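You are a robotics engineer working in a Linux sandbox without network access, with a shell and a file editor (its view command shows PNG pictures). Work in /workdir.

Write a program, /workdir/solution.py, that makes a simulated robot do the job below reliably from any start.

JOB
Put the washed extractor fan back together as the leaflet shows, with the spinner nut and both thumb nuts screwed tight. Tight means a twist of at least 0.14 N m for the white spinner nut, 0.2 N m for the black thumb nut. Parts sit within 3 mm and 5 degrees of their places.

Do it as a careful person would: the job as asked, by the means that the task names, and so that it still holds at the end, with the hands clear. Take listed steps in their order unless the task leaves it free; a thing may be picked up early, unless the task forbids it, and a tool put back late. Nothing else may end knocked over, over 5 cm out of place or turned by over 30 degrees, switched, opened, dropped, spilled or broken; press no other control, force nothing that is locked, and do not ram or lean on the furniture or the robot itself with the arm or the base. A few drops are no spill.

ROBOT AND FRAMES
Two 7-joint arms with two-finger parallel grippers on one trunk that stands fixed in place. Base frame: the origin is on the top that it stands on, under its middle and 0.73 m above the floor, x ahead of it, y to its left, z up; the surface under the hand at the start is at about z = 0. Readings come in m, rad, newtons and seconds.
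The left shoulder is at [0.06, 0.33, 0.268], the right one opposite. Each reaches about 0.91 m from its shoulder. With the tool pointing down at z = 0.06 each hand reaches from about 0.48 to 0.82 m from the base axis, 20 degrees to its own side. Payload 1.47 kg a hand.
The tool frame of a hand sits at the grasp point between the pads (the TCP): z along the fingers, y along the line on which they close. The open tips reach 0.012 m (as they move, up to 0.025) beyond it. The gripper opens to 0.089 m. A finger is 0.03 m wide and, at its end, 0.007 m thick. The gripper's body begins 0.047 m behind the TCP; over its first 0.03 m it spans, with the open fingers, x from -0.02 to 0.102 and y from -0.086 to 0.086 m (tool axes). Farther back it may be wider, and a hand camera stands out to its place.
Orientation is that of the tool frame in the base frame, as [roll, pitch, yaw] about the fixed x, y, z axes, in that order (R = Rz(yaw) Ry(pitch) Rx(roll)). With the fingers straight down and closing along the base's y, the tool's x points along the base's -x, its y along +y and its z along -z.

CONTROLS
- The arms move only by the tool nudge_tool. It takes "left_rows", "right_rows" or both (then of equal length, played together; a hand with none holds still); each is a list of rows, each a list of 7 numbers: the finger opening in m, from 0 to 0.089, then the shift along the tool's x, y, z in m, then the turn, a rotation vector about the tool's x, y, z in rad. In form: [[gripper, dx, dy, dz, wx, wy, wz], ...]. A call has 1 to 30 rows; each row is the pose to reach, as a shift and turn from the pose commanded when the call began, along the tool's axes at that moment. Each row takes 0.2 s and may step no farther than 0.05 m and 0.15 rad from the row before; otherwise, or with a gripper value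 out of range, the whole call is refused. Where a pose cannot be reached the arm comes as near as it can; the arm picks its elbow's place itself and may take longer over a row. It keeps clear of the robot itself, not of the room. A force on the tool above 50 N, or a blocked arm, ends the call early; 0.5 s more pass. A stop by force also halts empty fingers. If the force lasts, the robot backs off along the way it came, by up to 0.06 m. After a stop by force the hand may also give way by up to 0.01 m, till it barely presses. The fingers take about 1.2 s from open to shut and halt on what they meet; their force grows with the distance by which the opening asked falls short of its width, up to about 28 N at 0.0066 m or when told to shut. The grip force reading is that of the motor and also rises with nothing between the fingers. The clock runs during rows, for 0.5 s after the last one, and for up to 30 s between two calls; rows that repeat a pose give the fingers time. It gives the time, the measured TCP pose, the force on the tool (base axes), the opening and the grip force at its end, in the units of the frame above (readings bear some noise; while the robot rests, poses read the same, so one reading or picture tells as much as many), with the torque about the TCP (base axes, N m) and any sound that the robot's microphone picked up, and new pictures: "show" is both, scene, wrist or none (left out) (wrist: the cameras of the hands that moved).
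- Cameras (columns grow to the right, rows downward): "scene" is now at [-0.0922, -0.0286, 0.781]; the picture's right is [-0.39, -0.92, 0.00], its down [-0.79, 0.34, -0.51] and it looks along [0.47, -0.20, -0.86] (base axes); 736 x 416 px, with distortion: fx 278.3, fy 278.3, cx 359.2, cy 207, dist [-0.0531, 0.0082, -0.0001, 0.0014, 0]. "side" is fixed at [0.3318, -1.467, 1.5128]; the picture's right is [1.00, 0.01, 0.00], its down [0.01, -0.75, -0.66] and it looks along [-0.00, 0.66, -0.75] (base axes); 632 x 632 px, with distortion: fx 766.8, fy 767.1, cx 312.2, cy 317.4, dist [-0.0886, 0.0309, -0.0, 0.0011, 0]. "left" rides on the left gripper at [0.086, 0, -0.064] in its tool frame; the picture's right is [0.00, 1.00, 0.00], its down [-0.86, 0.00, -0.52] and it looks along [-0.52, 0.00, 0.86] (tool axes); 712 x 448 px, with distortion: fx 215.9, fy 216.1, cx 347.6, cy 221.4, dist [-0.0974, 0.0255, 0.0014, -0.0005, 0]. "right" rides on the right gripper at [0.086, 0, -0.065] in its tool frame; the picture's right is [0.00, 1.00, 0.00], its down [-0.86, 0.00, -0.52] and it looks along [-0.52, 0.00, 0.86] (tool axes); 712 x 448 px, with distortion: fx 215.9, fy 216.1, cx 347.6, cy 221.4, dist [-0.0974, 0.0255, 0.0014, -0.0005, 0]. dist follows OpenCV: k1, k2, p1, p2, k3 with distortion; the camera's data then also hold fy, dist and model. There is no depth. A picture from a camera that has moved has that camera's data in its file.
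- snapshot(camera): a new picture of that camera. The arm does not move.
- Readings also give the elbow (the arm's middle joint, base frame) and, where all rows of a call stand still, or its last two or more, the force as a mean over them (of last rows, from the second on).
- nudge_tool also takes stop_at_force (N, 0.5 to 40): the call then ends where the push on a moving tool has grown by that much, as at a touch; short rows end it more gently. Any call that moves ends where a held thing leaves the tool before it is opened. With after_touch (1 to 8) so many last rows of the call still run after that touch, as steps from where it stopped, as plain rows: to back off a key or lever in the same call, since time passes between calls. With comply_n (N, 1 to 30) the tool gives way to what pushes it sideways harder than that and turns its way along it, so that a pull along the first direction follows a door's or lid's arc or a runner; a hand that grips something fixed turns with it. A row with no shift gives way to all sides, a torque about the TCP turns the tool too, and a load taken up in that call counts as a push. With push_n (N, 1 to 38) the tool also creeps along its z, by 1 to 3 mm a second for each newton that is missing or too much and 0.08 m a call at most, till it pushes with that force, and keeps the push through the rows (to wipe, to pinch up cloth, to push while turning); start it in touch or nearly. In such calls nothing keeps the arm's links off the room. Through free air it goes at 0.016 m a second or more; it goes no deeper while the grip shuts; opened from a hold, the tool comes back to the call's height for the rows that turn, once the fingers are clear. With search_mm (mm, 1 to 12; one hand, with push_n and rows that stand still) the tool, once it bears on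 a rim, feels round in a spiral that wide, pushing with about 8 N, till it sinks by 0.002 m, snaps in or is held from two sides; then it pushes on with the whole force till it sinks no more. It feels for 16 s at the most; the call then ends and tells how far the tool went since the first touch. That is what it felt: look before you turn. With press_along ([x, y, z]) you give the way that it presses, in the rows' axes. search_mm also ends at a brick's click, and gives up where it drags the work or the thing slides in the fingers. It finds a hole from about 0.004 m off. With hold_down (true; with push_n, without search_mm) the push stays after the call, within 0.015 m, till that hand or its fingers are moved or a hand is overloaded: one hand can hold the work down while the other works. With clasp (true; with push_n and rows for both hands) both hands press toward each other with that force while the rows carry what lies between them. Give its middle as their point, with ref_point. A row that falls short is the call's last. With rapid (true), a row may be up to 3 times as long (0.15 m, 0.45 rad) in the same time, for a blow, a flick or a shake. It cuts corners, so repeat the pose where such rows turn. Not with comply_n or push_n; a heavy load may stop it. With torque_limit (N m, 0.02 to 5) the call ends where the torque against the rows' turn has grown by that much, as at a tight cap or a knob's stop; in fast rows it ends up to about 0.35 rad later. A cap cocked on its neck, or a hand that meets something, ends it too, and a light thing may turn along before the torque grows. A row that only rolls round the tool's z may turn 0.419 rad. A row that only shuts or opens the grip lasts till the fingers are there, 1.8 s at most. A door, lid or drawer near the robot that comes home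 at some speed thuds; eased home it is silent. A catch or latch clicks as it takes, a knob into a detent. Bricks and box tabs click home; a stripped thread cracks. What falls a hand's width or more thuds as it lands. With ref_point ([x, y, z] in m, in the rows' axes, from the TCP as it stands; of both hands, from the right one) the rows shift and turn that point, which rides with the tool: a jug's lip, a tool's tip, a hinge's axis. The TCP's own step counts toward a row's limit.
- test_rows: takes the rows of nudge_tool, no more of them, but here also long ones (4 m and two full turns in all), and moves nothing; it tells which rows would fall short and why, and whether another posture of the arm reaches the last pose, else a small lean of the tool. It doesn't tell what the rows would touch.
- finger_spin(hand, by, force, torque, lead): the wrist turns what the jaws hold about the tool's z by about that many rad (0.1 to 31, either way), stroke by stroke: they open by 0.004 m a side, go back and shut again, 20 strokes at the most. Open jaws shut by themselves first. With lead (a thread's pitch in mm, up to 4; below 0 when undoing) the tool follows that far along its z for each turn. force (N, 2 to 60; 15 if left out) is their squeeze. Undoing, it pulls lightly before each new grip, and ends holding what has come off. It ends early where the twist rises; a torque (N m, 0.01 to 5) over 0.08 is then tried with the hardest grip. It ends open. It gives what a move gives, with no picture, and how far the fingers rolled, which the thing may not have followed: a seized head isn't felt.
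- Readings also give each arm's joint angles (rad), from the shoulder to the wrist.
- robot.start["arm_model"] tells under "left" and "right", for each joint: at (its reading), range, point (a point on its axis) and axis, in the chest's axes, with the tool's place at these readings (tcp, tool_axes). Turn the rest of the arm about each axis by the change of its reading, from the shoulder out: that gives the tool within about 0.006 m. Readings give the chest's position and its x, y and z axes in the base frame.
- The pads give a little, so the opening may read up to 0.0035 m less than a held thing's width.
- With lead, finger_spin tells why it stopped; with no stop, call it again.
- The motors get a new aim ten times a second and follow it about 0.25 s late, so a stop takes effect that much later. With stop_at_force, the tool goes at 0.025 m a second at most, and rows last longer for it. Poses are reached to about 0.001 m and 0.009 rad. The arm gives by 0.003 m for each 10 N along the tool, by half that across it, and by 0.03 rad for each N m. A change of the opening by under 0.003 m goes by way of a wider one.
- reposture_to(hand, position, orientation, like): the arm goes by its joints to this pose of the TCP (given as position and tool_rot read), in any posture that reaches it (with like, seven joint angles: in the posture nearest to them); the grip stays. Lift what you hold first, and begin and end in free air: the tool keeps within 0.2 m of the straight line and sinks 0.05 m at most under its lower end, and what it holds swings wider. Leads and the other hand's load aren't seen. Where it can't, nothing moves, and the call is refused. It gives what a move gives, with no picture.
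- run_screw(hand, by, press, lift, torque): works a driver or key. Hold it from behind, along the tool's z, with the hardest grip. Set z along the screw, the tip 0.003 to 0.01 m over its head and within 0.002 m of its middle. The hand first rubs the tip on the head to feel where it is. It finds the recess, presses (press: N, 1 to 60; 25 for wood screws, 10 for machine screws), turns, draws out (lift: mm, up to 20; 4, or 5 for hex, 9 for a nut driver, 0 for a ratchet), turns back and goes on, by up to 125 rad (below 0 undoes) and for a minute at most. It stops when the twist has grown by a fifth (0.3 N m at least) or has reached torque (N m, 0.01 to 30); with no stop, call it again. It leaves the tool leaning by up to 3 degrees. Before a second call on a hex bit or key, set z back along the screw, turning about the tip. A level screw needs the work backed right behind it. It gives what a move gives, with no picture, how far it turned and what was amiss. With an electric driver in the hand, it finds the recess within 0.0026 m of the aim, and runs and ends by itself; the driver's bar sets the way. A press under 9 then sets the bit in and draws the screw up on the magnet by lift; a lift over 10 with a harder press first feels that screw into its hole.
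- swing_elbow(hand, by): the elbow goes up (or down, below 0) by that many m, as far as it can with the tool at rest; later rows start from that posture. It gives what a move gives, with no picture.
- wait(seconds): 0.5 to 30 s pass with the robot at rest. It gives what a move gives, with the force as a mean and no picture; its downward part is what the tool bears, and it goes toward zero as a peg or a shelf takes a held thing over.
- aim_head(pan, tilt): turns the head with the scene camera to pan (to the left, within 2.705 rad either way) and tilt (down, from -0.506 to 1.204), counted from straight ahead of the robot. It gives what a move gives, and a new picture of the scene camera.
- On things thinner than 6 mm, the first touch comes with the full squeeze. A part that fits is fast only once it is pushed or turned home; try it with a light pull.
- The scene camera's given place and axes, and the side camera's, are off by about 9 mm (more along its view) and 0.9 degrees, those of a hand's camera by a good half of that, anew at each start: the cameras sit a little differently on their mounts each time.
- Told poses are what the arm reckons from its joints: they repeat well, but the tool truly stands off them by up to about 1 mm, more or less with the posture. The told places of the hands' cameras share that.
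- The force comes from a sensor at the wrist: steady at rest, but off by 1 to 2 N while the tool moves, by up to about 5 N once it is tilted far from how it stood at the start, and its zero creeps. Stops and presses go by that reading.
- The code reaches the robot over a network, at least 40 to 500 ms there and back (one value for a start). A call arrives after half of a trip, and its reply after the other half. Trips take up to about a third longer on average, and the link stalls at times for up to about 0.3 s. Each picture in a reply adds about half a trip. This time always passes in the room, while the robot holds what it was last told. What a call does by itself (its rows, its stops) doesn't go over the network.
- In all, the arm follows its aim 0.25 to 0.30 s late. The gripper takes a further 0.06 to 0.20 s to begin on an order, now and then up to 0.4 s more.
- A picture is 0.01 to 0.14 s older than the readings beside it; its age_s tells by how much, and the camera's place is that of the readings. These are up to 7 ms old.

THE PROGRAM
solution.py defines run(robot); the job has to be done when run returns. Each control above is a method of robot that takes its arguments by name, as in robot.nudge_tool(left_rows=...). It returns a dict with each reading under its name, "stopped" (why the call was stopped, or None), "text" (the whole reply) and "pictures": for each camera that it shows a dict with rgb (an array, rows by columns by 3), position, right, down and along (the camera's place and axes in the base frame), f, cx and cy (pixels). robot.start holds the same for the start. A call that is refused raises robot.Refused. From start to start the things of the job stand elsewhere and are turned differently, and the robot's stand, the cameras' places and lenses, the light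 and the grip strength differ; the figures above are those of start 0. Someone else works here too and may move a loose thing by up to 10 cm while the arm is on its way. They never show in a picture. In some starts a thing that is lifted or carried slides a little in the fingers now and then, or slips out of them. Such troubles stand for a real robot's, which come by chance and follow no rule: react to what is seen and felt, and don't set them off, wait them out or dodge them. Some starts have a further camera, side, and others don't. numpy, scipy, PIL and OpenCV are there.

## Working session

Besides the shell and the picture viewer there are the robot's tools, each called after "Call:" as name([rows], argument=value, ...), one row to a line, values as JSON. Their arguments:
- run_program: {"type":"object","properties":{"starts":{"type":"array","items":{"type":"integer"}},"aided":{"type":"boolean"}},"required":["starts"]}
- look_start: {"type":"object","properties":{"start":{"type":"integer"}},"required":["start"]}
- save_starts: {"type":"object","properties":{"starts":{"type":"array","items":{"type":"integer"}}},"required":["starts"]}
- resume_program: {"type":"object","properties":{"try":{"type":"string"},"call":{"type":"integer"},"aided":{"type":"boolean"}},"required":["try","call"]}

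Start 0 reads:
time_s: 0.0
left_position: [0.3876, -0.0543, 0.3349]
left_tool_rot: [3.141, 0.0, 3.142]
left_ft_force: [0.0, 0.0, 0.0]
left_moment: [0.0, 0.0, 0.0]
left_finger_gap: 0.0889
left_grip_force: 0.2
left_joint angles: [0.792, 0.091, 0.077, 1.627, -0.007, 1.424, -2.272]
left_elbow: [0.112, 0.271, 0.5552]
right_position: [0.068, -0.7311, 0.3309]
right_tool_rot: [-3.14, -0.002, -3.14]
right_ft_force: [0.0, 0.0, 0.0]
right_moment: [0.0, 0.0, 0.0]
right_finger_gap: 0.0889
right_grip_force: 0.1
right_joint angles: [-1.386, -0.269, -0.141, 2.023, -0.04, 1.384, 1.623]
right_elbow: [0.048, -0.304, 0.564]
chest position: [-0.0001, 0.0, 0.2681]
chest axes: [[1.0, 0.0, 0.0], [0.0, 1.0, 0.0], [0.0, 0.0, 1.0]]
head pan, tilt: [-0.4, 1.04]
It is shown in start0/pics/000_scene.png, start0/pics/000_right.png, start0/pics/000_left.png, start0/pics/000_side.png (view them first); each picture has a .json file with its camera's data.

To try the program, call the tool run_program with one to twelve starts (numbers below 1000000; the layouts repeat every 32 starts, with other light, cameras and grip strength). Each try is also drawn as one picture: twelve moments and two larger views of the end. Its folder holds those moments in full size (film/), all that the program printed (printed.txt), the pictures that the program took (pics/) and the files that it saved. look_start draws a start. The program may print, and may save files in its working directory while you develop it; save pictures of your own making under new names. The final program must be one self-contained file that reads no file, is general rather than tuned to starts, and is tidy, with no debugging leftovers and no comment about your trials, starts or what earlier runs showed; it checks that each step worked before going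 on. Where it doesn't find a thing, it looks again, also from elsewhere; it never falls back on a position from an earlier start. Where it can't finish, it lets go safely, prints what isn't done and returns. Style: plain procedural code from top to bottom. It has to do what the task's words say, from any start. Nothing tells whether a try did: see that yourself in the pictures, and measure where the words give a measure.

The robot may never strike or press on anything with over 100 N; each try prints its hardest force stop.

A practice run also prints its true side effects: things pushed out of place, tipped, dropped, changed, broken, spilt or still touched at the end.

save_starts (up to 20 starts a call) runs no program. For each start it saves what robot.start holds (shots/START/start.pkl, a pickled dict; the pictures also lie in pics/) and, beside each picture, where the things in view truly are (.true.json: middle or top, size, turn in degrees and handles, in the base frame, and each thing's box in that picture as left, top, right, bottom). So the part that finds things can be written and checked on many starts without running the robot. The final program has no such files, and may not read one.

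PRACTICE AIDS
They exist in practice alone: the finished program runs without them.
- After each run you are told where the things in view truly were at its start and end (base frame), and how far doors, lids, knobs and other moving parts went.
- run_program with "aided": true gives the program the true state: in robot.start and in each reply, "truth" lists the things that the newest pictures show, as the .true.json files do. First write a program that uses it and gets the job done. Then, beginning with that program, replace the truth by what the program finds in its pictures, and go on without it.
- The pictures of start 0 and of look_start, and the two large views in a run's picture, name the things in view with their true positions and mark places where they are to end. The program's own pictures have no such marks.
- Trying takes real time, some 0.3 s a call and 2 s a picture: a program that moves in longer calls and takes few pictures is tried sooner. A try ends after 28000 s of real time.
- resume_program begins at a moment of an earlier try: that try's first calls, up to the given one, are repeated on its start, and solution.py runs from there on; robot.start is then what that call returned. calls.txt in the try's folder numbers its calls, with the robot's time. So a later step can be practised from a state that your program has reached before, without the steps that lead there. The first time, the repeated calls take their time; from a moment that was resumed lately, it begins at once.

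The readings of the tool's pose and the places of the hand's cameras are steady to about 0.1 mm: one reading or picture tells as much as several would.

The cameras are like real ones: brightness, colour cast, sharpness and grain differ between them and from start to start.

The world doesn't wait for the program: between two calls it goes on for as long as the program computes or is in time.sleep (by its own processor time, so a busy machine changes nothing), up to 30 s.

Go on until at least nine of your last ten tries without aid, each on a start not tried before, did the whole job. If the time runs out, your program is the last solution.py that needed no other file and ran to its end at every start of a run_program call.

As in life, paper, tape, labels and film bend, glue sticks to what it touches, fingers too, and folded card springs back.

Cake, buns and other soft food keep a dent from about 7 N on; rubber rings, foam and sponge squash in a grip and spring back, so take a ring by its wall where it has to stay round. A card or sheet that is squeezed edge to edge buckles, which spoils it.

```bash
cd /workdir; ls -laR . | head -50; cat start0/pics/*.json; nproc; free -g; python3 -c "import cv2, scipy, numpy; print(cv2.__version__, scipy.__version__, numpy.__version__)"
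```

```text
.:
total 16
drwxr-xr-x  4 agent agent 4096 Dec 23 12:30 .
drwxr-xr-x 22 root  root  4096 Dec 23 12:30 ..
drwxr-xr-x  2 agent agent 4096 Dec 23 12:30 pics
drwxr-xr-x  3 agent agent 4096 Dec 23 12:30 start0

./pics:
total 8
drwxr-xr-x 2 agent agent 4096 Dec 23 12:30 .
drwxr-xr-x 4 agent agent 4096 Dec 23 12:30 ..

./start0:
total 12
drwxr-xr-x 3 agent agent 4096 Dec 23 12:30 .
drwxr-xr-x 4 agent agent 4096 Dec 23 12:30 ..
drwxr-xr-x 2 agent agent 4096 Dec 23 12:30 pics

./start0/pics:
total 1972
drwxr-xr-x 2 agent agent   4096 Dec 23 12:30 .
drwxr-xr-x 3 agent agent   4096 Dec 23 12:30 ..
-rw-r--r-- 1 agent agent    271 Jan  1  1970 000_left.json
-rw-r--r-- 1 agent agent 475569 Jan  1  1970 000_left.png
-rw-r--r-- 1 agent agent    276 Jan  1  1970 000_right.json
-rw-r--r-- 1 agent agent 457082 Jan  1  1970 000_right.png
-rw-r--r-- 1 agent agent    278 Jan  1  1970 000_scene.json
-rw-r--r-- 1 agent agent 480185 Jan  1  1970 000_scene.png
-rw-r--r-- 1 agent agent    265 Jan  1  1970 000_side.json
-rw-r--r-- 1 agent agent 571987 Jan  1  1970 000_side.png
{"position": [0.3026, -0.0542, 0.3986], "right": [0.0, 1.0, -0.002], "down": [0.8562, 0.001, 0.5167], "along": [0.5167, -0.0017, -0.8562], "f": 215.9, "cx": 347.6, "cy": 221.4, "fy": 216.1, "dist": [-0.0974, 0.0255, 0.0014, -0.0005, 0], "model": "radial", "age_s": 0.038}{"position": [-0.0187, -0.7316, 0.3952], "right": [-0.0025, 1.0, -0.0035], "down": [0.857, 0.0039, 0.5154], "along": [0.5154, -0.0018, -0.857], "f": 215.9, "cx": 347.6, "cy": 221.4, "fy": 216.1, "dist": [-0.0974, 0.0255, 0.0014, -0.0005, 0], "model": "radial", "age_s": 0.035}{"position": [-0.0922, -0.0286, 0.781], "right": [-0.3891, -0.9212, 0.0], "down": [-0.7945, 0.3356, -0.506], "along": [0.4662, -0.1969, -0.8625], "f": 278.3, "cx": 359.2, "cy":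 207.0, "fy": 278.3, "dist": [-0.0531, 0.0082, -0.0001, 0.0014, 0], "model": "radial", "age_s": 0.019}{"position": [0.3318, -1.467, 1.5128], "right": [1.0, 0.007, 0.0], "down": [0.0053, -0.75, -0.6614], "along": [-0.0047, 0.6614, -0.75], "f": 766.8, "cx": 312.2, "cy": 317.4, "fy": 767.1, "dist": [-0.0886, 0.0309, -0.0, 0.0011, 0], "model": "radial", "age_s": 0.034}2
               total        used        free      shared  buff/cache   available
Mem:               3           0           3           0           0           3
Swap:              0           0           0
4.12.0 1.16.1 2.3.5
```

View /workdir/start0/pics/000_scene.png

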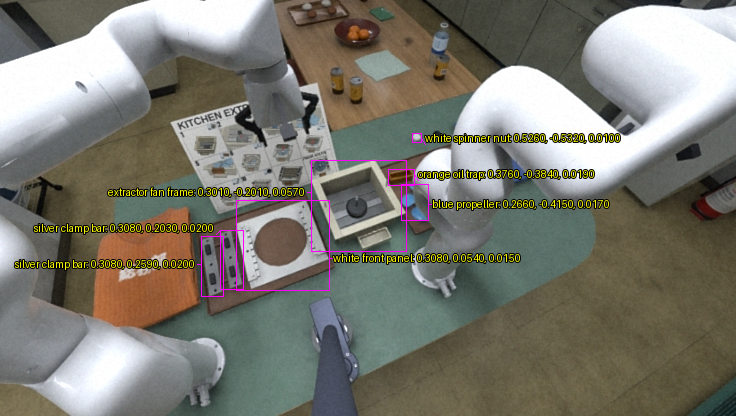

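View /workdir/start0/pics/000_right.png

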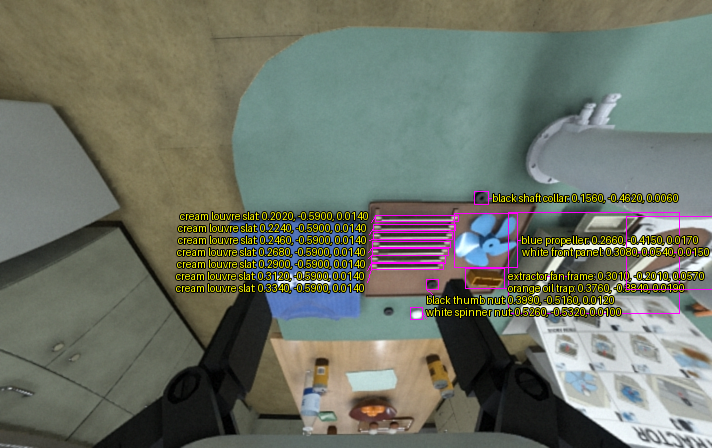

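View /workdir/start0/pics/000_left.png

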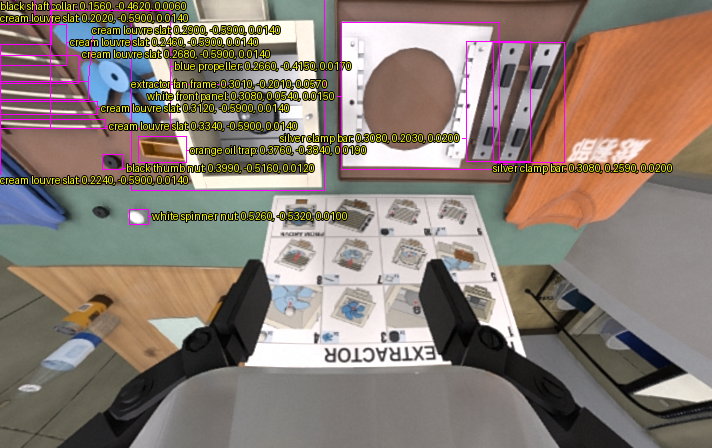

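View /workdir/start0/pics/000_side.png

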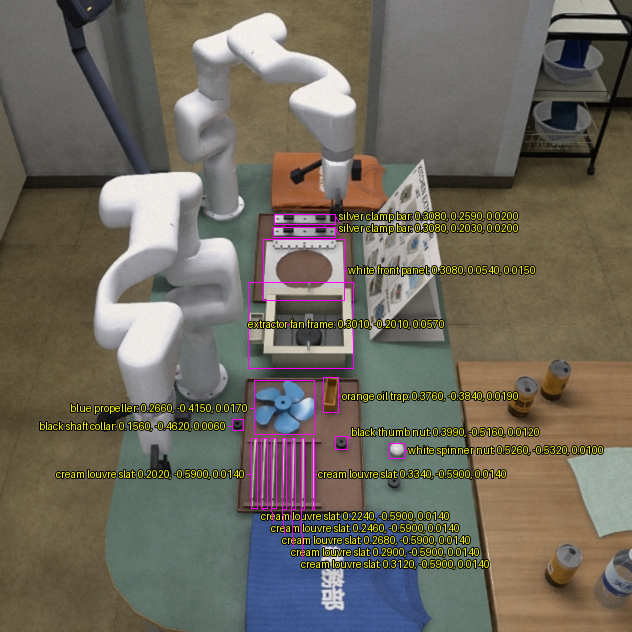

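Call:
save_starts(starts=[0,1,2,3,4,5,6,7,8,9,10,11,12,13,14,15])

```text
shots/0: start.pkl, pics/000_scene.true.json, pics/000_right.true.json, pics/000_left.true.json, pics/000_side.true.json
shots/1: start.pkl, pics/000_scene.true.json, pics/000_right.true.json, pics/000_left.true.json, pics/000_side.true.json
shots/2: start.pkl, pics/000_scene.true.json, pics/000_right.true.json, pics/000_left.true.json, pics/000_side.true.json
shots/3: start.pkl, pics/000_scene.true.json, pics/000_right.true.json, pics/000_left.true.json
shots/4: start.pkl, pics/000_scene.true.json, pics/000_right.true.json, pics/000_left.true.json, pics/000_side.true.json
shots/5: start.pkl, pics/000_scene.true.json, pics/000_right.true.json, pics/000_left.true.json, pics/000_side.true.json
shots/6: start.pkl, pics/000_scene.true.json, pics/000_right.true.json, pics/000_left.true.json, pics/000_side.true.json
shots/7: start.pkl, pics/000_scene.true.json, pics/000_right.true.json, pics/000_left.true.json, pics/000_side.true.json
shots/8: start.pkl, pics/000_scene.true.json, pics/000_right.true.json, pics/000_left.true.json, pics/000_side.true.json
shots/9: start.pkl, pics/000_scene.true.json, pics/000_right.true.json, pics/000_left.true.json, pics/000_side.true.json
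shots/10: start.pkl, pics/000_scene.true.json, pics/000_right.true.json, pics/000_left.true.json, pics/000_side.true.json
shots/11: start.pkl, pics/000_scene.true.json, pics/000_right.true.json, pics/000_left.true.json, pics/000_side.true.json
shots/12: start.pkl, pics/000_scene.true.json, pics/000_right.true.json, pics/000_left.true.json, pics/000_side.true.json
shots/13: start.pkl, pics/000_scene.true.json, pics/000_right.true.json, pics/000_left.true.json, pics/000_side.true.json
shots/14: start.pkl, pics/000_scene.true.json, pics/000_right.true.json, pics/000_left.true.json, pics/000_side.true.json
shots/15: start.pkl, pics/000_scene.true.json, pics/000_right.true.json, pics/000_left.true.json
```

```bash
cd /workdir; ls shots/0 shots/0/pics; cat shots/0/pics/000_side.true.json; echo; python3 -c "
import pickle,numpy as np
d=pickle.load(open('shots/0/start.pkl','rb'))
for k,v in d.items():
    if k=='pictures':
        for c,p in v.items(): print(c,{kk:(vv.shape if hasattr(vv,'shape') else vv) for kk,vv in p.items()})
    else: print(k,repr(v))
"
```

```text
shots/0:
pics
start.pkl

shots/0/pics:
000_left.json
000_left.png
000_left.true.json
000_right.json
000_right.png
000_right.true.json
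000_scene.json
000_scene.png
000_scene.true.json
000_side.json
000_side.png
000_side.true.json
{"time_s": 0.0, "things": [{"name": "extractor fan frame", "centre": [0.301, -0.201, 0.057], "size": [0.216, 0.259, 0.114], "yaw": -90.0, "tilt": 0, "foot_top_z": [0.0, 0.114], "box": [248, 282, 353, 368]}, {"name": "black shaft collar", "centre": [0.156, -0.462, 0.006], "size": [0.024, 0.024, 0.012], "yaw": -16.0, "tilt": 0, "foot_top_z": [0.0, 0.012], "box": [232, 419, 243, 430]}, {"name": "blue propeller", "centre": [0.266, -0.415, 0.017], "size": [0.148, 0.143, 0.026], "yaw": -90.0, "tilt": 0, "foot_top_z": [0.004, 0.03], "box": [254, 380, 314, 434]}, {"name": "orange oil trap", "centre": [0.376, -0.384, 0.019], "size": [0.08, 0.028, 0.03], "yaw": 82.0, "tilt": 0, "foot_top_z": [0.004, 0.034], "box": [323, 377, 338, 412]}, {"name": "white front panel", "centre": [0.308, 0.054, 0.015], "size": [0.228, 0.22, 0.022], "yaw": -90.0, "tilt": 0, "foot_top_z": [0.004, 0.027], "box": [263, 239, 344, 300]}, {"name": "cream louvre slat", "centre": [0.202, -0.59, 0.014], "size": [0.176, 0.004, 0.019], "yaw": -90.0, "tilt": 0, "foot_top_z": [0.004, 0.023], "box": [251, 438, 257, 508]}, {"name": "cream louvre slat", "centre": [0.224, -0.59, 0.014], "size": [0.176, 0.004, 0.019], "yaw": -90.0, "tilt": 0, "foot_top_z": [0.004, 0.023], "box": [261, 438, 267, 508]}, {"name": "cream louvre slat", "centre": [0.246, -0.59, 0.014], "size": [0.176, 0.004, 0.019], "yaw": -90.0, "tilt": 0, "foot_top_z": [0.004, 0.023], "box": [271, 438, 276, 508]}, {"name": "cream louvre slat", "centre": [0.268, -0.59, 0.014], "size": [0.176, 0.004, 0.019], "yaw": -90.0, "tilt": 0, "foot_top_z": [0.004, 0.023], "box": [282, 438, 286, 509]}, {"name": "cream louvre slat", "centre": [0.29, -0.59, 0.014], "size": [0.176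, 0.004, 0.019], "yaw": -90.0, "tilt": 0, "foot_top_z": [0.004, 0.023], "box": [291, 438, 295, 509]}, {"name": "cream louvre slat", "centre": [0.312, -0.59, 0.014], "size": [0.176, 0.004, 0.019], "yaw": -90.0, "tilt": 0, "foot_top_z": [0.004, 0.023], "box": [301, 438, 304, 509]}, {"name": "cream louvre slat", "centre": [0.334, -0.59, 0.014], "size": [0.176, 0.004, 0.019], "yaw": -90.0, "tilt": 0, "foot_top_z": [0.004, 0.023], "box": [312, 438, 314, 509]}, {"name": "silver clamp bar", "centre": [0.308, 0.259, 0.02], "size": [0.034, 0.18, 0.016], "yaw": -90.0, "tilt": 0, "foot_top_z": [0.012, 0.028], "box": [274, 214, 335, 224]}, {"name": "silver clamp bar", "centre": [0.308, 0.203, 0.02], "size": [0.034, 0.18, 0.016], "yaw": -90.0, "tilt": 0, "foot_top_z": [0.012, 0.028], "box": [273, 227, 335, 237]}, {"name": "white spinner nut", "centre": [0.526, -0.532, 0.01], "size": [0.032, 0.032, 0.02], "yaw": -6.0, "tilt": 0, "foot_top_z": [0.0, 0.02], "box": [389, 443, 404, 458]}, {"name": "black thumb nut", "centre": [0.399, -0.516, 0.012], "size": [0.027, 0.027, 0.015], "yaw": 44.0, "tilt": 0, "foot_top_z": [0.004, 0.019], "box": [335, 436, 347, 449]}]}
stopped None
text 'time_s: 0.0\nleft_position: [0.3876, -0.0543, 0.3349]\nleft_tool_rot: [3.141, 0.0, 3.142]\nleft_ft_force: [0.0, 0.0, 0.0]\nleft_moment: [0.0, 0.0, 0.0]\nleft_finger_gap: 0.0889\nleft_grip_force: 0.2\nleft_joint angles: [0.792, 0.091, 0.077, 1.627, -0.007, 1.424, -2.272]\nleft_elbow: [0.112, 0.271, 0.5552]\nright_position: [0.068, -0.7311, 0.3309]\nright_tool_rot: [-3.14, -0.002, -3.14]\nright_ft_force: [0.0, 0.0, 0.0]\nright_moment: [0.0, 0.0, 0.0]\nright_finger_gap: 0.0889\nright_grip_force: 0.1\nright_joint angles: [-1.386, -0.269, -0.141, 2.023, -0.04, 1.384, 1.623]\nright_elbow: [0.048, -0.304, 0.564]\nchest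 position: [-0.0001, 0.0, 0.2681]\nchest axes: [[1.0, 0.0, 0.0], [0.0, 1.0, 0.0], [0.0, 0.0, 1.0]]\nhead pan, tilt: [-0.4, 1.04]'
time_s 0.0
left_position [0.3876, -0.0543, 0.3349]
left_tool_rot [3.141, 0.0, 3.142]
left_ft_force [0.0, 0.0, 0.0]
left_moment [0.0, 0.0, 0.0]
left_finger_gap 0.0889
left_grip_force 0.2
left_joint angles [0.792, 0.091, 0.077, 1.627, -0.007, 1.424, -2.272]
left_elbow [0.112, 0.271, 0.5552]
right_position [0.068, -0.7311, 0.3309]
right_tool_rot [-3.14, -0.002, -3.14]
right_ft_force [0.0, 0.0, 0.0]
right_moment [0.0, 0.0, 0.0]
right_finger_gap 0.0889
right_grip_force 0.1
right_joint angles [-1.386, -0.269, -0.141, 2.023, -0.04, 1.384, 1.623]
right_elbow [0.048, -0.304, 0.564]
chest position [-0.0001, 0.0, 0.2681]
chest axes [[1.0, 0.0, 0.0], [0.0, 1.0, 0.0], [0.0, 0.0, 1.0]]
head pan, tilt [-0.4, 1.04]
scene {'position': (3,), 'right': (3,), 'down': (3,), 'along': (3,), 'f': 278.3, 'cx': 359.2, 'cy': 207.0, 'fy': 278.3, 'dist': (5,), 'model': 'radial', 'age_s': 0.019, 'rgb': (416, 736, 3)}
right {'position': (3,), 'right': (3,), 'down': (3,), 'along': (3,), 'f': 215.9, 'cx': 347.6, 'cy': 221.4, 'fy': 216.1, 'dist': (5,), 'model': 'radial', 'age_s': 0.035, 'rgb': (448, 712, 3)}
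left {'position': (3,), 'right': (3,), 'down': (3,), 'along': (3,), 'f': 215.9, 'cx': 347.6, 'cy': 221.4, 'fy': 216.1, 'dist': (5,), 'model': 'radial', 'age_s': 0.038, 'rgb': (448, 712, 3)}
side {'position': (3,), 'right': (3,), 'down': (3,), 'along': (3,), 'f': 766.8, 'cx': 312.2, 'cy': 317.4, 'fy': 767.1, 'dist': (5,), 'model': 'radial', 'age_s': 0.034, 'rgb': (632, 632, 3)}
arm_model {'left': {'at': [0.7929, 0.09128, 0.0761, 1.62647, -0.00698, 1.42401, -2.2719], 'range': [[-3.05433, 3.05433], [-2.02458, 2.05949], [-3.05433, 3.05433], [-0.05236, 3.15905], [-3.05433, 3.05433], [-1.65806, 3.10669], [-3.05433, 3.05433]], 'point': [[0.06, 0.33, 0.0], [0.06, 0.33, 0.0], [0.0788, 0.311, 0.2918], [0.1125, 0.271, 0.287], [0.3387, 0.0038, 0.3136], [0.3387, 0.0038, 0.3136], [0.3878, -0.0543, 0.2166]], 'axis': [[0.0, 0.0, -1.0], [0.7124, 0.7017, 0.0], [-0.064, 0.065, -0.9958], [0.7635, 0.6457, -0.0069], [-0.6381, 0.756, 0.1462], [0.7642, 0.645, -0.0001], [0.0, 0.0001, 1.0]], 'slides': [False, False, False, False, False, False, False], 'tcp': [0.3878, -0.0543, 0.0669], 'tool_axes': [[-1.0, 0.0, 0.0], [0.0, 1.0, -0.0001], [0.0, -0.0001, -1.0]]}, 'right': {'at': [-1.38632, -0.26896, -0.14102, 2.02214, -0.03962, 1.38422, 1.62403], 'range': [[-3.05433, 3.05433], [-2.02458, 2.05949], [-3.05433, 3.05433], [-0.05236, 3.15905], [-3.05433, 3.05433], [-1.65806, 3.10669], [-3.05433, 3.05433]], 'point': [[0.06, -0.33, 0.0], [0.06, -0.33, 0.0], [0.0457, -0.2534, 0.2825], [0.0476, -0.3041, 0.2963], [0.0641, -0.6546, 0.3095], [0.0641, -0.6546, 0.3095], [0.0682, -0.7306, 0.2127]], 'axis': [[0.0, 0.0, 1.0], [0.983, 0.1834, 0.0], [-0.0488, 0.2613, 0.964], [0.9981, 0.0484, 0.0374], [0.0544, -0.9815, -0.1837], [0.9985, 0.0557, -0.0016], [-0.0014, -0.002, -1.0]], 'slides': [False, False, False, False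, False, False, False], 'tcp': [0.068, -0.7309, 0.0629], 'tool_axes': [[-1.0, -0.0025, 0.0015], [-0.0025, 1.0, -0.0019], [-0.0014, -0.002, -1.0]]}}
```

Call:
save_starts(starts=[16,17,18,19,20,21,22,23,24,25,26,27,28,29,30,31])

```text
shots/16: start.pkl, pics/000_scene.true.json, pics/000_right.true.json, pics/000_left.true.json, pics/000_side.true.json
shots/17: start.pkl, pics/000_scene.true.json, pics/000_right.true.json, pics/000_left.true.json, pics/000_side.true.json
shots/18: start.pkl, pics/000_scene.true.json, pics/000_right.true.json, pics/000_left.true.json, pics/000_side.true.json
shots/19: start.pkl, pics/000_scene.true.json, pics/000_right.true.json, pics/000_left.true.json
shots/20: start.pkl, pics/000_scene.true.json, pics/000_right.true.json, pics/000_left.true.json, pics/000_side.true.json
shots/21: start.pkl, pics/000_scene.true.json, pics/000_right.true.json, pics/000_left.true.json, pics/000_side.true.json
shots/22: start.pkl, pics/000_scene.true.json, pics/000_right.true.json, pics/000_left.true.json, pics/000_side.true.json
shots/23: start.pkl, pics/000_scene.true.json, pics/000_right.true.json, pics/000_left.true.json, pics/000_side.true.json
shots/24: start.pkl, pics/000_scene.true.json, pics/000_right.true.json, pics/000_left.true.json, pics/000_side.true.json
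shots/25: start.pkl, pics/000_scene.true.json, pics/000_right.true.json, pics/000_left.true.json, pics/000_side.true.json
shots/26: start.pkl, pics/000_scene.true.json, pics/000_right.true.json, pics/000_left.true.json, pics/000_side.true.json
shots/27: start.pkl, pics/000_scene.true.json, pics/000_right.true.json, pics/000_left.true.json, pics/000_side.true.json
shots/28: start.pkl, pics/000_scene.true.json, pics/000_right.true.json, pics/000_left.true.json, pics/000_side.true.json
shots/29: start.pkl, pics/000_scene.true.json, pics/000_right.true.json, pics/000_left.true.json, pics/000_side.true.json
shots/30: start.pkl, pics/000_scene.true.json, pics/000_right.true.json, pics/000_left.true.json
shots/31: start.pkl, pics/000_scene.true.json, pics/000_right.true.json, pics/000_left.true.json, pics/000_side.true.json
```

```bash
cd /workdir; mkdir -p tools v; cat > tools/summ.py <<'E'
import pickle,json,glob,numpy as np
for s in range(32):
    d=pickle.load(open(f'shots/{s}/start.pkl','rb'))
    th={}
    for f in glob.glob(f'shots/{s}/pics/*.true.json'):
        for t in json.load(open(f))['things']:
            th[(t['name'],tuple(t['centre']))]=t
    print('==',s,d['left_position'],d['left_tool_rot'],d['right_position'],d['right_tool_rot'],d['head pan, tilt'],d['chest position'],list(d['pictures']))
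    sl=[t for k,t in sorted(th.items()) if 'slat' in k[0]]
    for k,t in sorted(th.items()):
        if 'slat' in k[0]: continue
        print('   ',t['name'],t['centre'],t['size'],t['yaw'],t['tilt'])
    print('    slats',len(sl),sl[0]['centre'],sl[-1]['centre'],sl[0]['yaw'],sl[0]['size'])
E
python3 tools/summ.py | head -150
```

```text
== 0 [0.3876, -0.0543, 0.3349] [3.141, 0.0, 3.142] [0.068, -0.7311, 0.3309] [-3.14, -0.002, -3.14] [-0.4, 1.04] [-0.0001, 0.0, 0.2681] ['scene', 'right', 'left', 'side']
    black shaft collar [0.156, -0.462, 0.006] [0.024, 0.024, 0.012] -16.0 0
    black thumb nut [0.399, -0.516, 0.012] [0.027, 0.027, 0.015] 44.0 0
    blue propeller [0.266, -0.415, 0.017] [0.148, 0.143, 0.026] -90.0 0
    extractor fan frame [0.301, -0.201, 0.057] [0.216, 0.259, 0.114] -90.0 0
    orange oil trap [0.376, -0.384, 0.019] [0.08, 0.028, 0.03] 82.0 0
    silver clamp bar [0.308, 0.203, 0.02] [0.034, 0.18, 0.016] -90.0 0
    silver clamp bar [0.308, 0.259, 0.02] [0.034, 0.18, 0.016] -90.0 0
    white front panel [0.308, 0.054, 0.015] [0.228, 0.22, 0.022] -90.0 0
    white spinner nut [0.526, -0.532, 0.01] [0.032, 0.032, 0.02] -6.0 0
    slats 7 [0.202, -0.59, 0.014] [0.334, -0.59, 0.014] -90.0 [0.176, 0.004, 0.019]
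== 1 [0.4621, 0.0263, 0.3692] [-3.141, 0.002, 3.141] [0.3633, -0.2866, 0.3254] [-3.14, 0.002, -3.142] [0.096, 1.065] [-0.0, 0.0001, 0.2679] ['scene', 'right', 'left', 'side']
    black shaft collar [0.191, -0.243, 0.006] [0.024, 0.024, 0.012] -161.0 0
    black thumb nut [0.563, -0.32, 0.008] [0.027, 0.027, 0.015] -122.0 0
    blue propeller [0.316, -0.165, 0.017] [0.148, 0.143, 0.026] -90.0 0
    extractor fan frame [0.357, 0.05, 0.057] [0.216, 0.259, 0.114] -90.0 0
    orange oil trap [0.44, -0.394, 0.019] [0.08, 0.028, 0.03] 16.0 0
    silver clamp bar [0.358, 0.453, 0.02] [0.034, 0.18, 0.016] -90.0 0
    silver clamp bar [0.358, 0.509, 0.02] [0.034, 0.18, 0.016] -90.0 0
    white front panel [0.358, 0.304, 0.015] [0.228, 0.22, 0.022] -90.0 0
    white spinner nut [0.182, -0.045, 0.01] [0.032, 0.032, 0.02] 73.0 0
    slats 7 [0.252, -0.34, 0.014] [0.384, -0.34, 0.014] -90.0 [0.176, 0.004, 0.019]
== 2 [0.3859, -0.0675, 0.3264] [-3.141, 0.0, 3.141] [0.0682, -0.7303, 0.3434] [-3.142, 0.0, -3.141] [-0.333, 1.079] [0.0002, 0.0001, 0.2679] ['scene', 'right', 'left', 'side']
    black shaft collar [0.363, -0.389, 0.01] [0.024, 0.024, 0.012] -96.0 0
    black thumb nut [0.385, -0.442, 0.012] [0.027, 0.027, 0.015] -47.0 0
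    blue propeller [0.266, -0.415, 0.017] [0.148, 0.143, 0.026] -90.0 0
    extractor fan frame [0.307, -0.2, 0.057] [0.216, 0.259, 0.114] -90.0 0
    orange oil trap [0.39, -0.637, 0.019] [0.08, 0.028, 0.03] 178.0 0
    silver clamp bar [0.304, 0.208, 0.02] [0.034, 0.18, 0.016] -92.0 0
    silver clamp bar [0.306, 0.264, 0.02] [0.034, 0.18, 0.016] -92.0 0
    white front panel [0.298, 0.059, 0.015] [0.228, 0.22, 0.022] -92.0 0
    white spinner nut [0.129, -0.532, 0.01] [0.032, 0.032, 0.02] -108.0 0
    slats 7 [0.202, -0.59, 0.014] [0.334, -0.59, 0.014] -90.0 [0.176, 0.004, 0.019]
== 3 [0.3906, -0.0268, 0.3581] [3.141, 0.0, -3.141] [0.0682, -0.7306, 0.3015] [-3.14, 0.0, 3.142] [-0.344, 1.042] [-0.0001, -0.0, 0.268] ['scene', 'right', 'left']
    black shaft collar [0.403, -0.37, 0.01] [0.024, 0.024, 0.012] -90.0 0
    black thumb nut [0.498, -0.537, 0.008] [0.027, 0.027, 0.015] 79.0 0
    blue propeller [0.266, -0.415, 0.017] [0.148, 0.143, 0.026] -90.0 0
    extractor fan frame [0.307, -0.2, 0.057] [0.216, 0.259, 0.114] -90.0 0
    orange oil trap [0.404, -0.585, 0.019] [0.08, 0.028, 0.03] -111.0 0
    silver clamp bar [0.308, 0.203, 0.02] [0.034, 0.18, 0.016] -90.0 0
    silver clamp bar [0.308, 0.259, 0.02] [0.034, 0.18, 0.016] -90.0 0
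    white front panel [0.308, 0.054, 0.015] [0.228, 0.22, 0.022] -90.0 0
    white spinner nut [0.403, -0.425, 0.014] [0.032, 0.032, 0.02] -90.0 0
    slats 7 [0.202, -0.59, 0.014] [0.334, -0.59, 0.014] -90.0 [0.176, 0.004, 0.019]
== 4 [0.39, -0.0374, 0.3098] [-3.141, 0.002, -3.14] [0.0684, -0.7303, 0.3748] [3.142, 0.0, 3.141] [-0.464, 1.072] [0.0, 0.0001, 0.2679] ['scene', 'right', 'left', 'side']
    black shaft collar [0.368, -0.4, 0.01] [0.024, 0.024, 0.012] 61.0 0
    black thumb nut [0.461, -0.547, 0.008] [0.027, 0.027, 0.015] -158.0 0
    blue propeller [0.266, -0.415, 0.017] [0.148, 0.143, 0.026] -90.0 0
    extractor fan frame [0.307, -0.2, 0.057] [0.216, 0.259, 0.114] -90.0 0
    orange oil trap [0.389, -0.626, 0.019] [0.08, 0.028, 0.03] -143.0 0
    silver clamp bar [0.308, 0.203, 0.02] [0.034, 0.18, 0.016] -90.0 0
    silver clamp bar [0.308, 0.259, 0.02] [0.034, 0.18, 0.016] -90.0 0
    white front panel [0.308, 0.054, 0.015] [0.228, 0.22, 0.022] -90.0 0
    white spinner nut [0.511, -0.614, 0.01] [0.032, 0.032, 0.02] 158.0 0
    slats 7 [0.202, -0.59, 0.014] [0.334, -0.59, 0.014] -90.0 [0.176, 0.004, 0.019]
== 5 [0.4619, -0.0267, 0.2691] [-3.142, 0.0, 3.141] [0.0684, -0.7304, 0.2862] [-3.141, 0.0, 3.141] [-0.307, 1.038] [0.0001, 0.0, 0.268] ['scene', 'right', 'left', 'side']
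    black shaft collar [0.132, -0.458, 0.006] [0.024, 0.024, 0.012] -4.0 0
    black thumb nut [0.51, -0.595, 0.008] [0.027, 0.027, 0.015] -51.0 0
    blue propeller [0.266, -0.415, 0.017] [0.148, 0.143, 0.026] -90.0 0
    extractor fan frame [0.307, -0.2, 0.057] [0.216, 0.259, 0.114] -90.0 0
    orange oil trap [0.405, -0.625, 0.019] [0.08, 0.028, 0.03] -90.0 0
    silver clamp bar [0.308, 0.203, 0.02] [0.034, 0.18, 0.016] -90.0 0
    silver clamp bar [0.308, 0.259, 0.02] [0.034, 0.18, 0.016] -90.0 0
    white front panel [0.308, 0.054, 0.015] [0.228, 0.22, 0.022] -90.0 0
    white spinner nut [0.39, -0.422, 0.014] [0.032, 0.032, 0.02] 93.0 0
    slats 7 [0.202, -0.59, 0.014] [0.334, -0.59, 0.014] -90.0 [0.176, 0.004, 0.019]
== 6 [0.3892, -0.0417, 0.3306] [-3.142, 0.0, 3.141] [0.068, -0.7301, 0.3355] [-3.141, 0.0, 3.141] [-0.438, 1.058] [0.0, 0.0001, 0.268] ['scene', 'right', 'left', 'side']
    black shaft collar [0.386, -0.48, 0.01] [0.024, 0.024, 0.012] -167.0 0
    black thumb nut [0.118, -0.224, 0.008] [0.027, 0.027, 0.015] -134.0 0
    blue propeller [0.266, -0.415, 0.017] [0.148, 0.143, 0.026] -90.0 0
    extractor fan frame [0.307, -0.2, 0.057] [0.216, 0.259, 0.114] -90.0 0
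    orange oil trap [0.526, -0.562, 0.015] [0.08, 0.028, 0.03] 101.0 0
    silver clamp bar [0.306, 0.208, 0.02] [0.034, 0.18, 0.016] -91.0 0
    silver clamp bar [0.307, 0.264, 0.02] [0.034, 0.18, 0.016] -91.0 0
    white front panel [0.303, 0.059, 0.015] [0.228, 0.22, 0.022] -91.0 0
    white spinner nut [0.133, -0.523, 0.01] [0.032, 0.032, 0.02] -15.0 0
    slats 7 [0.202, -0.59, 0.014] [0.334, -0.59, 0.014] -90.0 [0.176, 0.004, 0.019]
== 7 [0.3868, -0.0564, 0.299] [-3.14, 0.002, 3.14] [0.0681, -0.7304, 0.29] [-3.141, 0.0, 3.142] [-0.394, 1.044] [-0.0, -0.0001, 0.2682] ['scene', 'right', 'left', 'side']
    black shaft collar [0.453, -0.571, 0.01] [0.024, 0.024, 0.012] 124.0 0
    black thumb nut [0.564, -0.509, 0.008] [0.027, 0.027, 0.015] -99.0 0
    blue propeller [0.316, -0.415, 0.017] [0.148, 0.143, 0.026] -90.0 0
    extractor fan frame [0.357, -0.2, 0.057] [0.216, 0.259, 0.114] -90.0 0
    orange oil trap [0.541, -0.645, 0.015] [0.08, 0.028, 0.03] -154.0 0
    silver clamp bar [0.249, 0.204, 0.021] [0.034, 0.18, 0.016] -89.0 1
    silver clamp bar [0.358, 0.259, 0.02] [0.034, 0.18, 0.016] -90.0 0
    white front panel [0.358, 0.054, 0.015] [0.228, 0.22, 0.022] -90.0 0
    white spinner nut [0.442, -0.438, 0.014] [0.032, 0.032, 0.02] -128.0 0
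    slats 7 [0.252, -0.59, 0.014] [0.384, -0.59, 0.014] -90.0 [0.176, 0.004, 0.019]
== 8 [0.547, 0.0354, 0.2683] [3.141, 0.0, 3.141] [0.3379, -0.3159, 0.3486] [-3.14, 0.0, 3.142] [0.258, 1.192] [-0.0001, 0.0001, 0.2681] ['scene', 'right', 'left', 'side']
    black shaft collar [0.417, -0.4, 0.01] [0.024, 0.024, 0.012] -14.0 0
    black thumb nut [0.463, -0.334, 0.012] [0.027, 0.027, 0.015] -34.0 0
    blue propeller [0.316, -0.165, 0.017] [0.148, 0.143, 0.026] -90.0 0
    extractor fan frame [0.357, 0.05, 0.057] [0.216, 0.259, 0.114] -90.0 0
    orange oil trap [0.562, -0.367, 0.015] [0.08, 0.028, 0.03] -91.0 0
    silver clamp bar [0.358, 0.453, 0.02] [0.034, 0.18, 0.016] -90.0 0
    silver clamp bar [0.358, 0.509, 0.02] [0.034, 0.18, 0.016] -90.0 0
    white front panel [0.358, 0.304, 0.015] [0.228, 0.22, 0.022] -90.0 0
    white spinner nut [0.18, -0.237, 0.01] [0.032, 0.032, 0.02] 5.0 0
    slats 7 [0.252, -0.34, 0.014] [0.384, -0.34, 0.014] -90.0 [0.176, 0.004, 0.019]
== 9 [0.463, -0.008, 0.2977] [-3.141, 0.002, -3.141] [0.0684, -0.7303, 0.279] [-3.141, 0.0, -3.141] [-0.234, 1.059] [0.0001, 0.0003, 0.268] ['scene', 'right', 'left', 'side']
    black shaft collar [0.376, -0.365, 0.01] [0.024, 0.024, 0.012] 26.0 0
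    black thumb nut [0.513, -0.663, 0.008] [0.027, 0.027, 0.015] 37.0 0
    blue propeller [0.266, -0.415, 0.017] [0.148, 0.143, 0.026] -90.0 0
    extractor fan frame [0.307, -0.2, 0.057] [0.216, 0.259, 0.114] -90.0 0
    orange oil trap [0.384, -0.622, 0.019] [0.08, 0.028, 0.03] -94.0 0
    silver clamp bar [0.308, 0.203, 0.02] [0.034, 0.18, 0.016] -90.0 0
    silver clamp bar [0.308, 0.259, 0.02] [0.034, 0.18, 0.016] -90.0 0
    white front panel [0.308, 0.054, 0.015] [0.228, 0.22, 0.022] -90.0 0
    white spinner nut [0.489, -0.527, 0.01] [0.032, 0.032, 0.02] 39.0 0
    slats 7 [0.202, -0.59, 0.014] [0.334, -0.59, 0.014] -90.0 [0.176, 0.004, 0.019]
== 10 [0.3193, -0.0326, 0.3747] [3.138, 0.002, 3.14] [0.0685, -0.7303, 0.3439] [3.14, 0.0, 3.142] [-0.429, 1.056] [-0.0001, 0.0, 0.2679] ['scene', 'right', 'left', 'side']
    black shaft collar [0.516, -0.592, 0.006] [0.024, 0.024, 0.012] -144.0 0
    black thumb nut [0.376, -0.497, 0.012] [0.027, 0.027, 0.015] -2.0 0
    blue propeller [0.266, -0.415, 0.017] [0.148, 0.143, 0.026] -90.0 0
    extractor fan frame [0.307, -0.2, 0.057] [0.216, 0.259, 0.114] -90.0 0
    orange oil trap [0.405, -0.625, 0.019] [0.08, 0.028, 0.03] -90.0 0
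    silver clamp bar [0.308, 0.203, 0.02] [0.034, 0.18, 0.016] -90.0 0
    silver clamp bar [0.308, 0.259, 0.02] [0.034, 0.18, 0.016] -90.0 0
    white front panel [0.308, 0.054, 0.015] [0.228, 0.22, 0.022] -90.0 0
    white spinner nut [0.516, -0.513, 0.01] [0.032, 0.032, 0.02] 140.0 0
    slats 7 [0.202, -0.59, 0.014] [0.334, -0.59, 0.014] -90.0 [0.176, 0.004, 0.019]
== 11 [0.4628, -0.0101, 0.3246] [-3.142, 0.0, 3.142] [0.0682, -0.7304, 0.3422] [-3.142, 0.0, -3.142] [-0.269, 1.045] [-0.0, 0.0, 0.2677] ['scene', 'right', 'left', 'side']
    black shaft collar [0.473, -0.677, 0.006] [0.024, 0.024, 0.012] -81.0 0
    black thumb nut [0.511, -0.592, 0.008] [0.027, 0.027, 0.015] -86.0 0
    blue propeller [0.266, -0.415, 0.017] [0.148, 0.143, 0.026] -90.0 0
    extractor fan frame [0.307, -0.2, 0.057] [0.216, 0.259, 0.114] -90.0 0
    orange oil trap [0.132, -0.598, 0.015] [0.08, 0.028, 0.03] 67.0 0
    silver clamp bar [0.308, 0.203, 0.02] [0.034, 0.18, 0.016] -90.0 0
    silver clamp bar [0.308, 0.259, 0.02] [0.034, 0.18, 0.016] -90.0 0
    white front panel [0.308, 0.054, 0.015] [0.228, 0.22, 0.022] -90.0 0
    white spinner nut [0.138, -0.501, 0.01] [0.032, 0.032, 0.02] 18.0 0
    slats 7 [0.202, -0.59, 0.014] [0.334, -0.59, 0.014] -90.0 [0.176, 0.004, 0.019]
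== 12 [0.4626, -0.0065, 0.2966] [3.142, 0.0, 3.14] [0.0686, -0.7311, 0.3157] [-3.141, 0.002, -3.142] [-0.365, 1.066] [-0.0002, 0.0, 0.2679] ['scene', 'right', 'left', 'side']
    black shaft collar [0.114, -0.248, 0.006] [0.024, 0.024, 0.012] -130.0 0
    black thumb nut [0.367, -0.492, 0.012] [0.027, 0.027, 0.015] 16.0 0
    blue propeller [0.266, -0.415, 0.017] [0.148, 0.143, 0.026] -90.0 0
    extractor fan frame [0.307, -0.2, 0.057] [0.216, 0.259, 0.114] -90.0 0
    orange oil trap [0.065, -0.527, 0.015] [0.08, 0.028, 0.03] 75.0 0
    silver clamp bar [0.308, 0.203, 0.02] [0.034, 0.18, 0.016] -90.0 0
    silver clamp bar [0.308, 0.259, 0.02] [0.034, 0.18, 0.016] -90.0 0
    white front panel [0.308, 0.054, 0.015] [0.228, 0.22, 0.022] -90.0 0
    white spinner nut [0.407, -0.614, 0.014] [0.032, 0.032, 0.02] -59.0 0
    slats 7 [0.202, -0.59, 0.014] [0.334, -0.59, 0.014] -90.0 [0.176, 0.004, 0.019]
== 13 [0.3175, -0.0439, 0.3738] [-3.141, 0.0, -3.141] [0.0682, -0.7306, 0.2984] [-3.141, 0.0, 3.14] [-0.332, 1.033] [-0.0, 0.0001, 0.2678] ['scene', 'right', 'left', 'side']
    black shaft collar [0.385, -0.461, 0.01] [0.024, 0.024, 0.012] 135.0 0
    black thumb nut [0.506, -0.602, 0.008] [0.027, 0.027, 0.015] 47.0 0
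    blue propeller [0.266, -0.415, 0.017] [0.148, 0.143, 0.026] -90.0 0
    extractor fan frame [0.307, -0.2, 0.057] [0.216, 0.259, 0.114] -90.0 0
    orange oil trap [0.394, -0.625, 0.019] [0.08, 0.028, 0.03] -33.0 0
    silver clamp bar [0.308, 0.203, 0.02] [0.034, 0.18, 0.016] -90.0 0Traceback (most recent call last):
  File "/workdir/tools/summ.py", line 8, in <module>
    print('==',s,d['left_position'],d['left_tool_rot'],d['right_position'],d['right_tool_rot'],d['head pan, tilt'],d['chest position'],list(d['pictures']))
    ~~~~~^^^^^^^^^^^^^^^^^^^^^^^^^^^^^^^^^^^^^^^^^^^^^^^^^^^^^^^^^^^^^^^^^^^^^^^^^^^^^^^^^^^^^^^^^^^^^^^^^^^^^^^^^^^^^^^^^^^^^^^^^^^^^^^^^^^^^^^^^^^^^^^^^^
BrokenPipeError: [Errno 32] Broken pipe
```

```bash
cd /workdir; python3 -c "
import cv2,numpy as np
ims=[cv2.imread(f'shots/{s}/pics/000_scene.png') for s in range(12)]
print([i.shape for i in ims])
ims=[cv2.resize(i,(644,364)) for i in ims]
cv2.imwrite('v/a.png',np.vstack([np.hstack(ims[i*3:i*3+3]) for i in range(4)]))
"
```

```text
[(416, 736, 3), (416, 736, 3), (416, 736, 3), (416, 736, 3), (416, 736, 3), (416, 736, 3), (416, 736, 3), (416, 736, 3), (416, 736, 3), (416, 736, 3), (416, 736, 3), (416, 736, 3)]
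```

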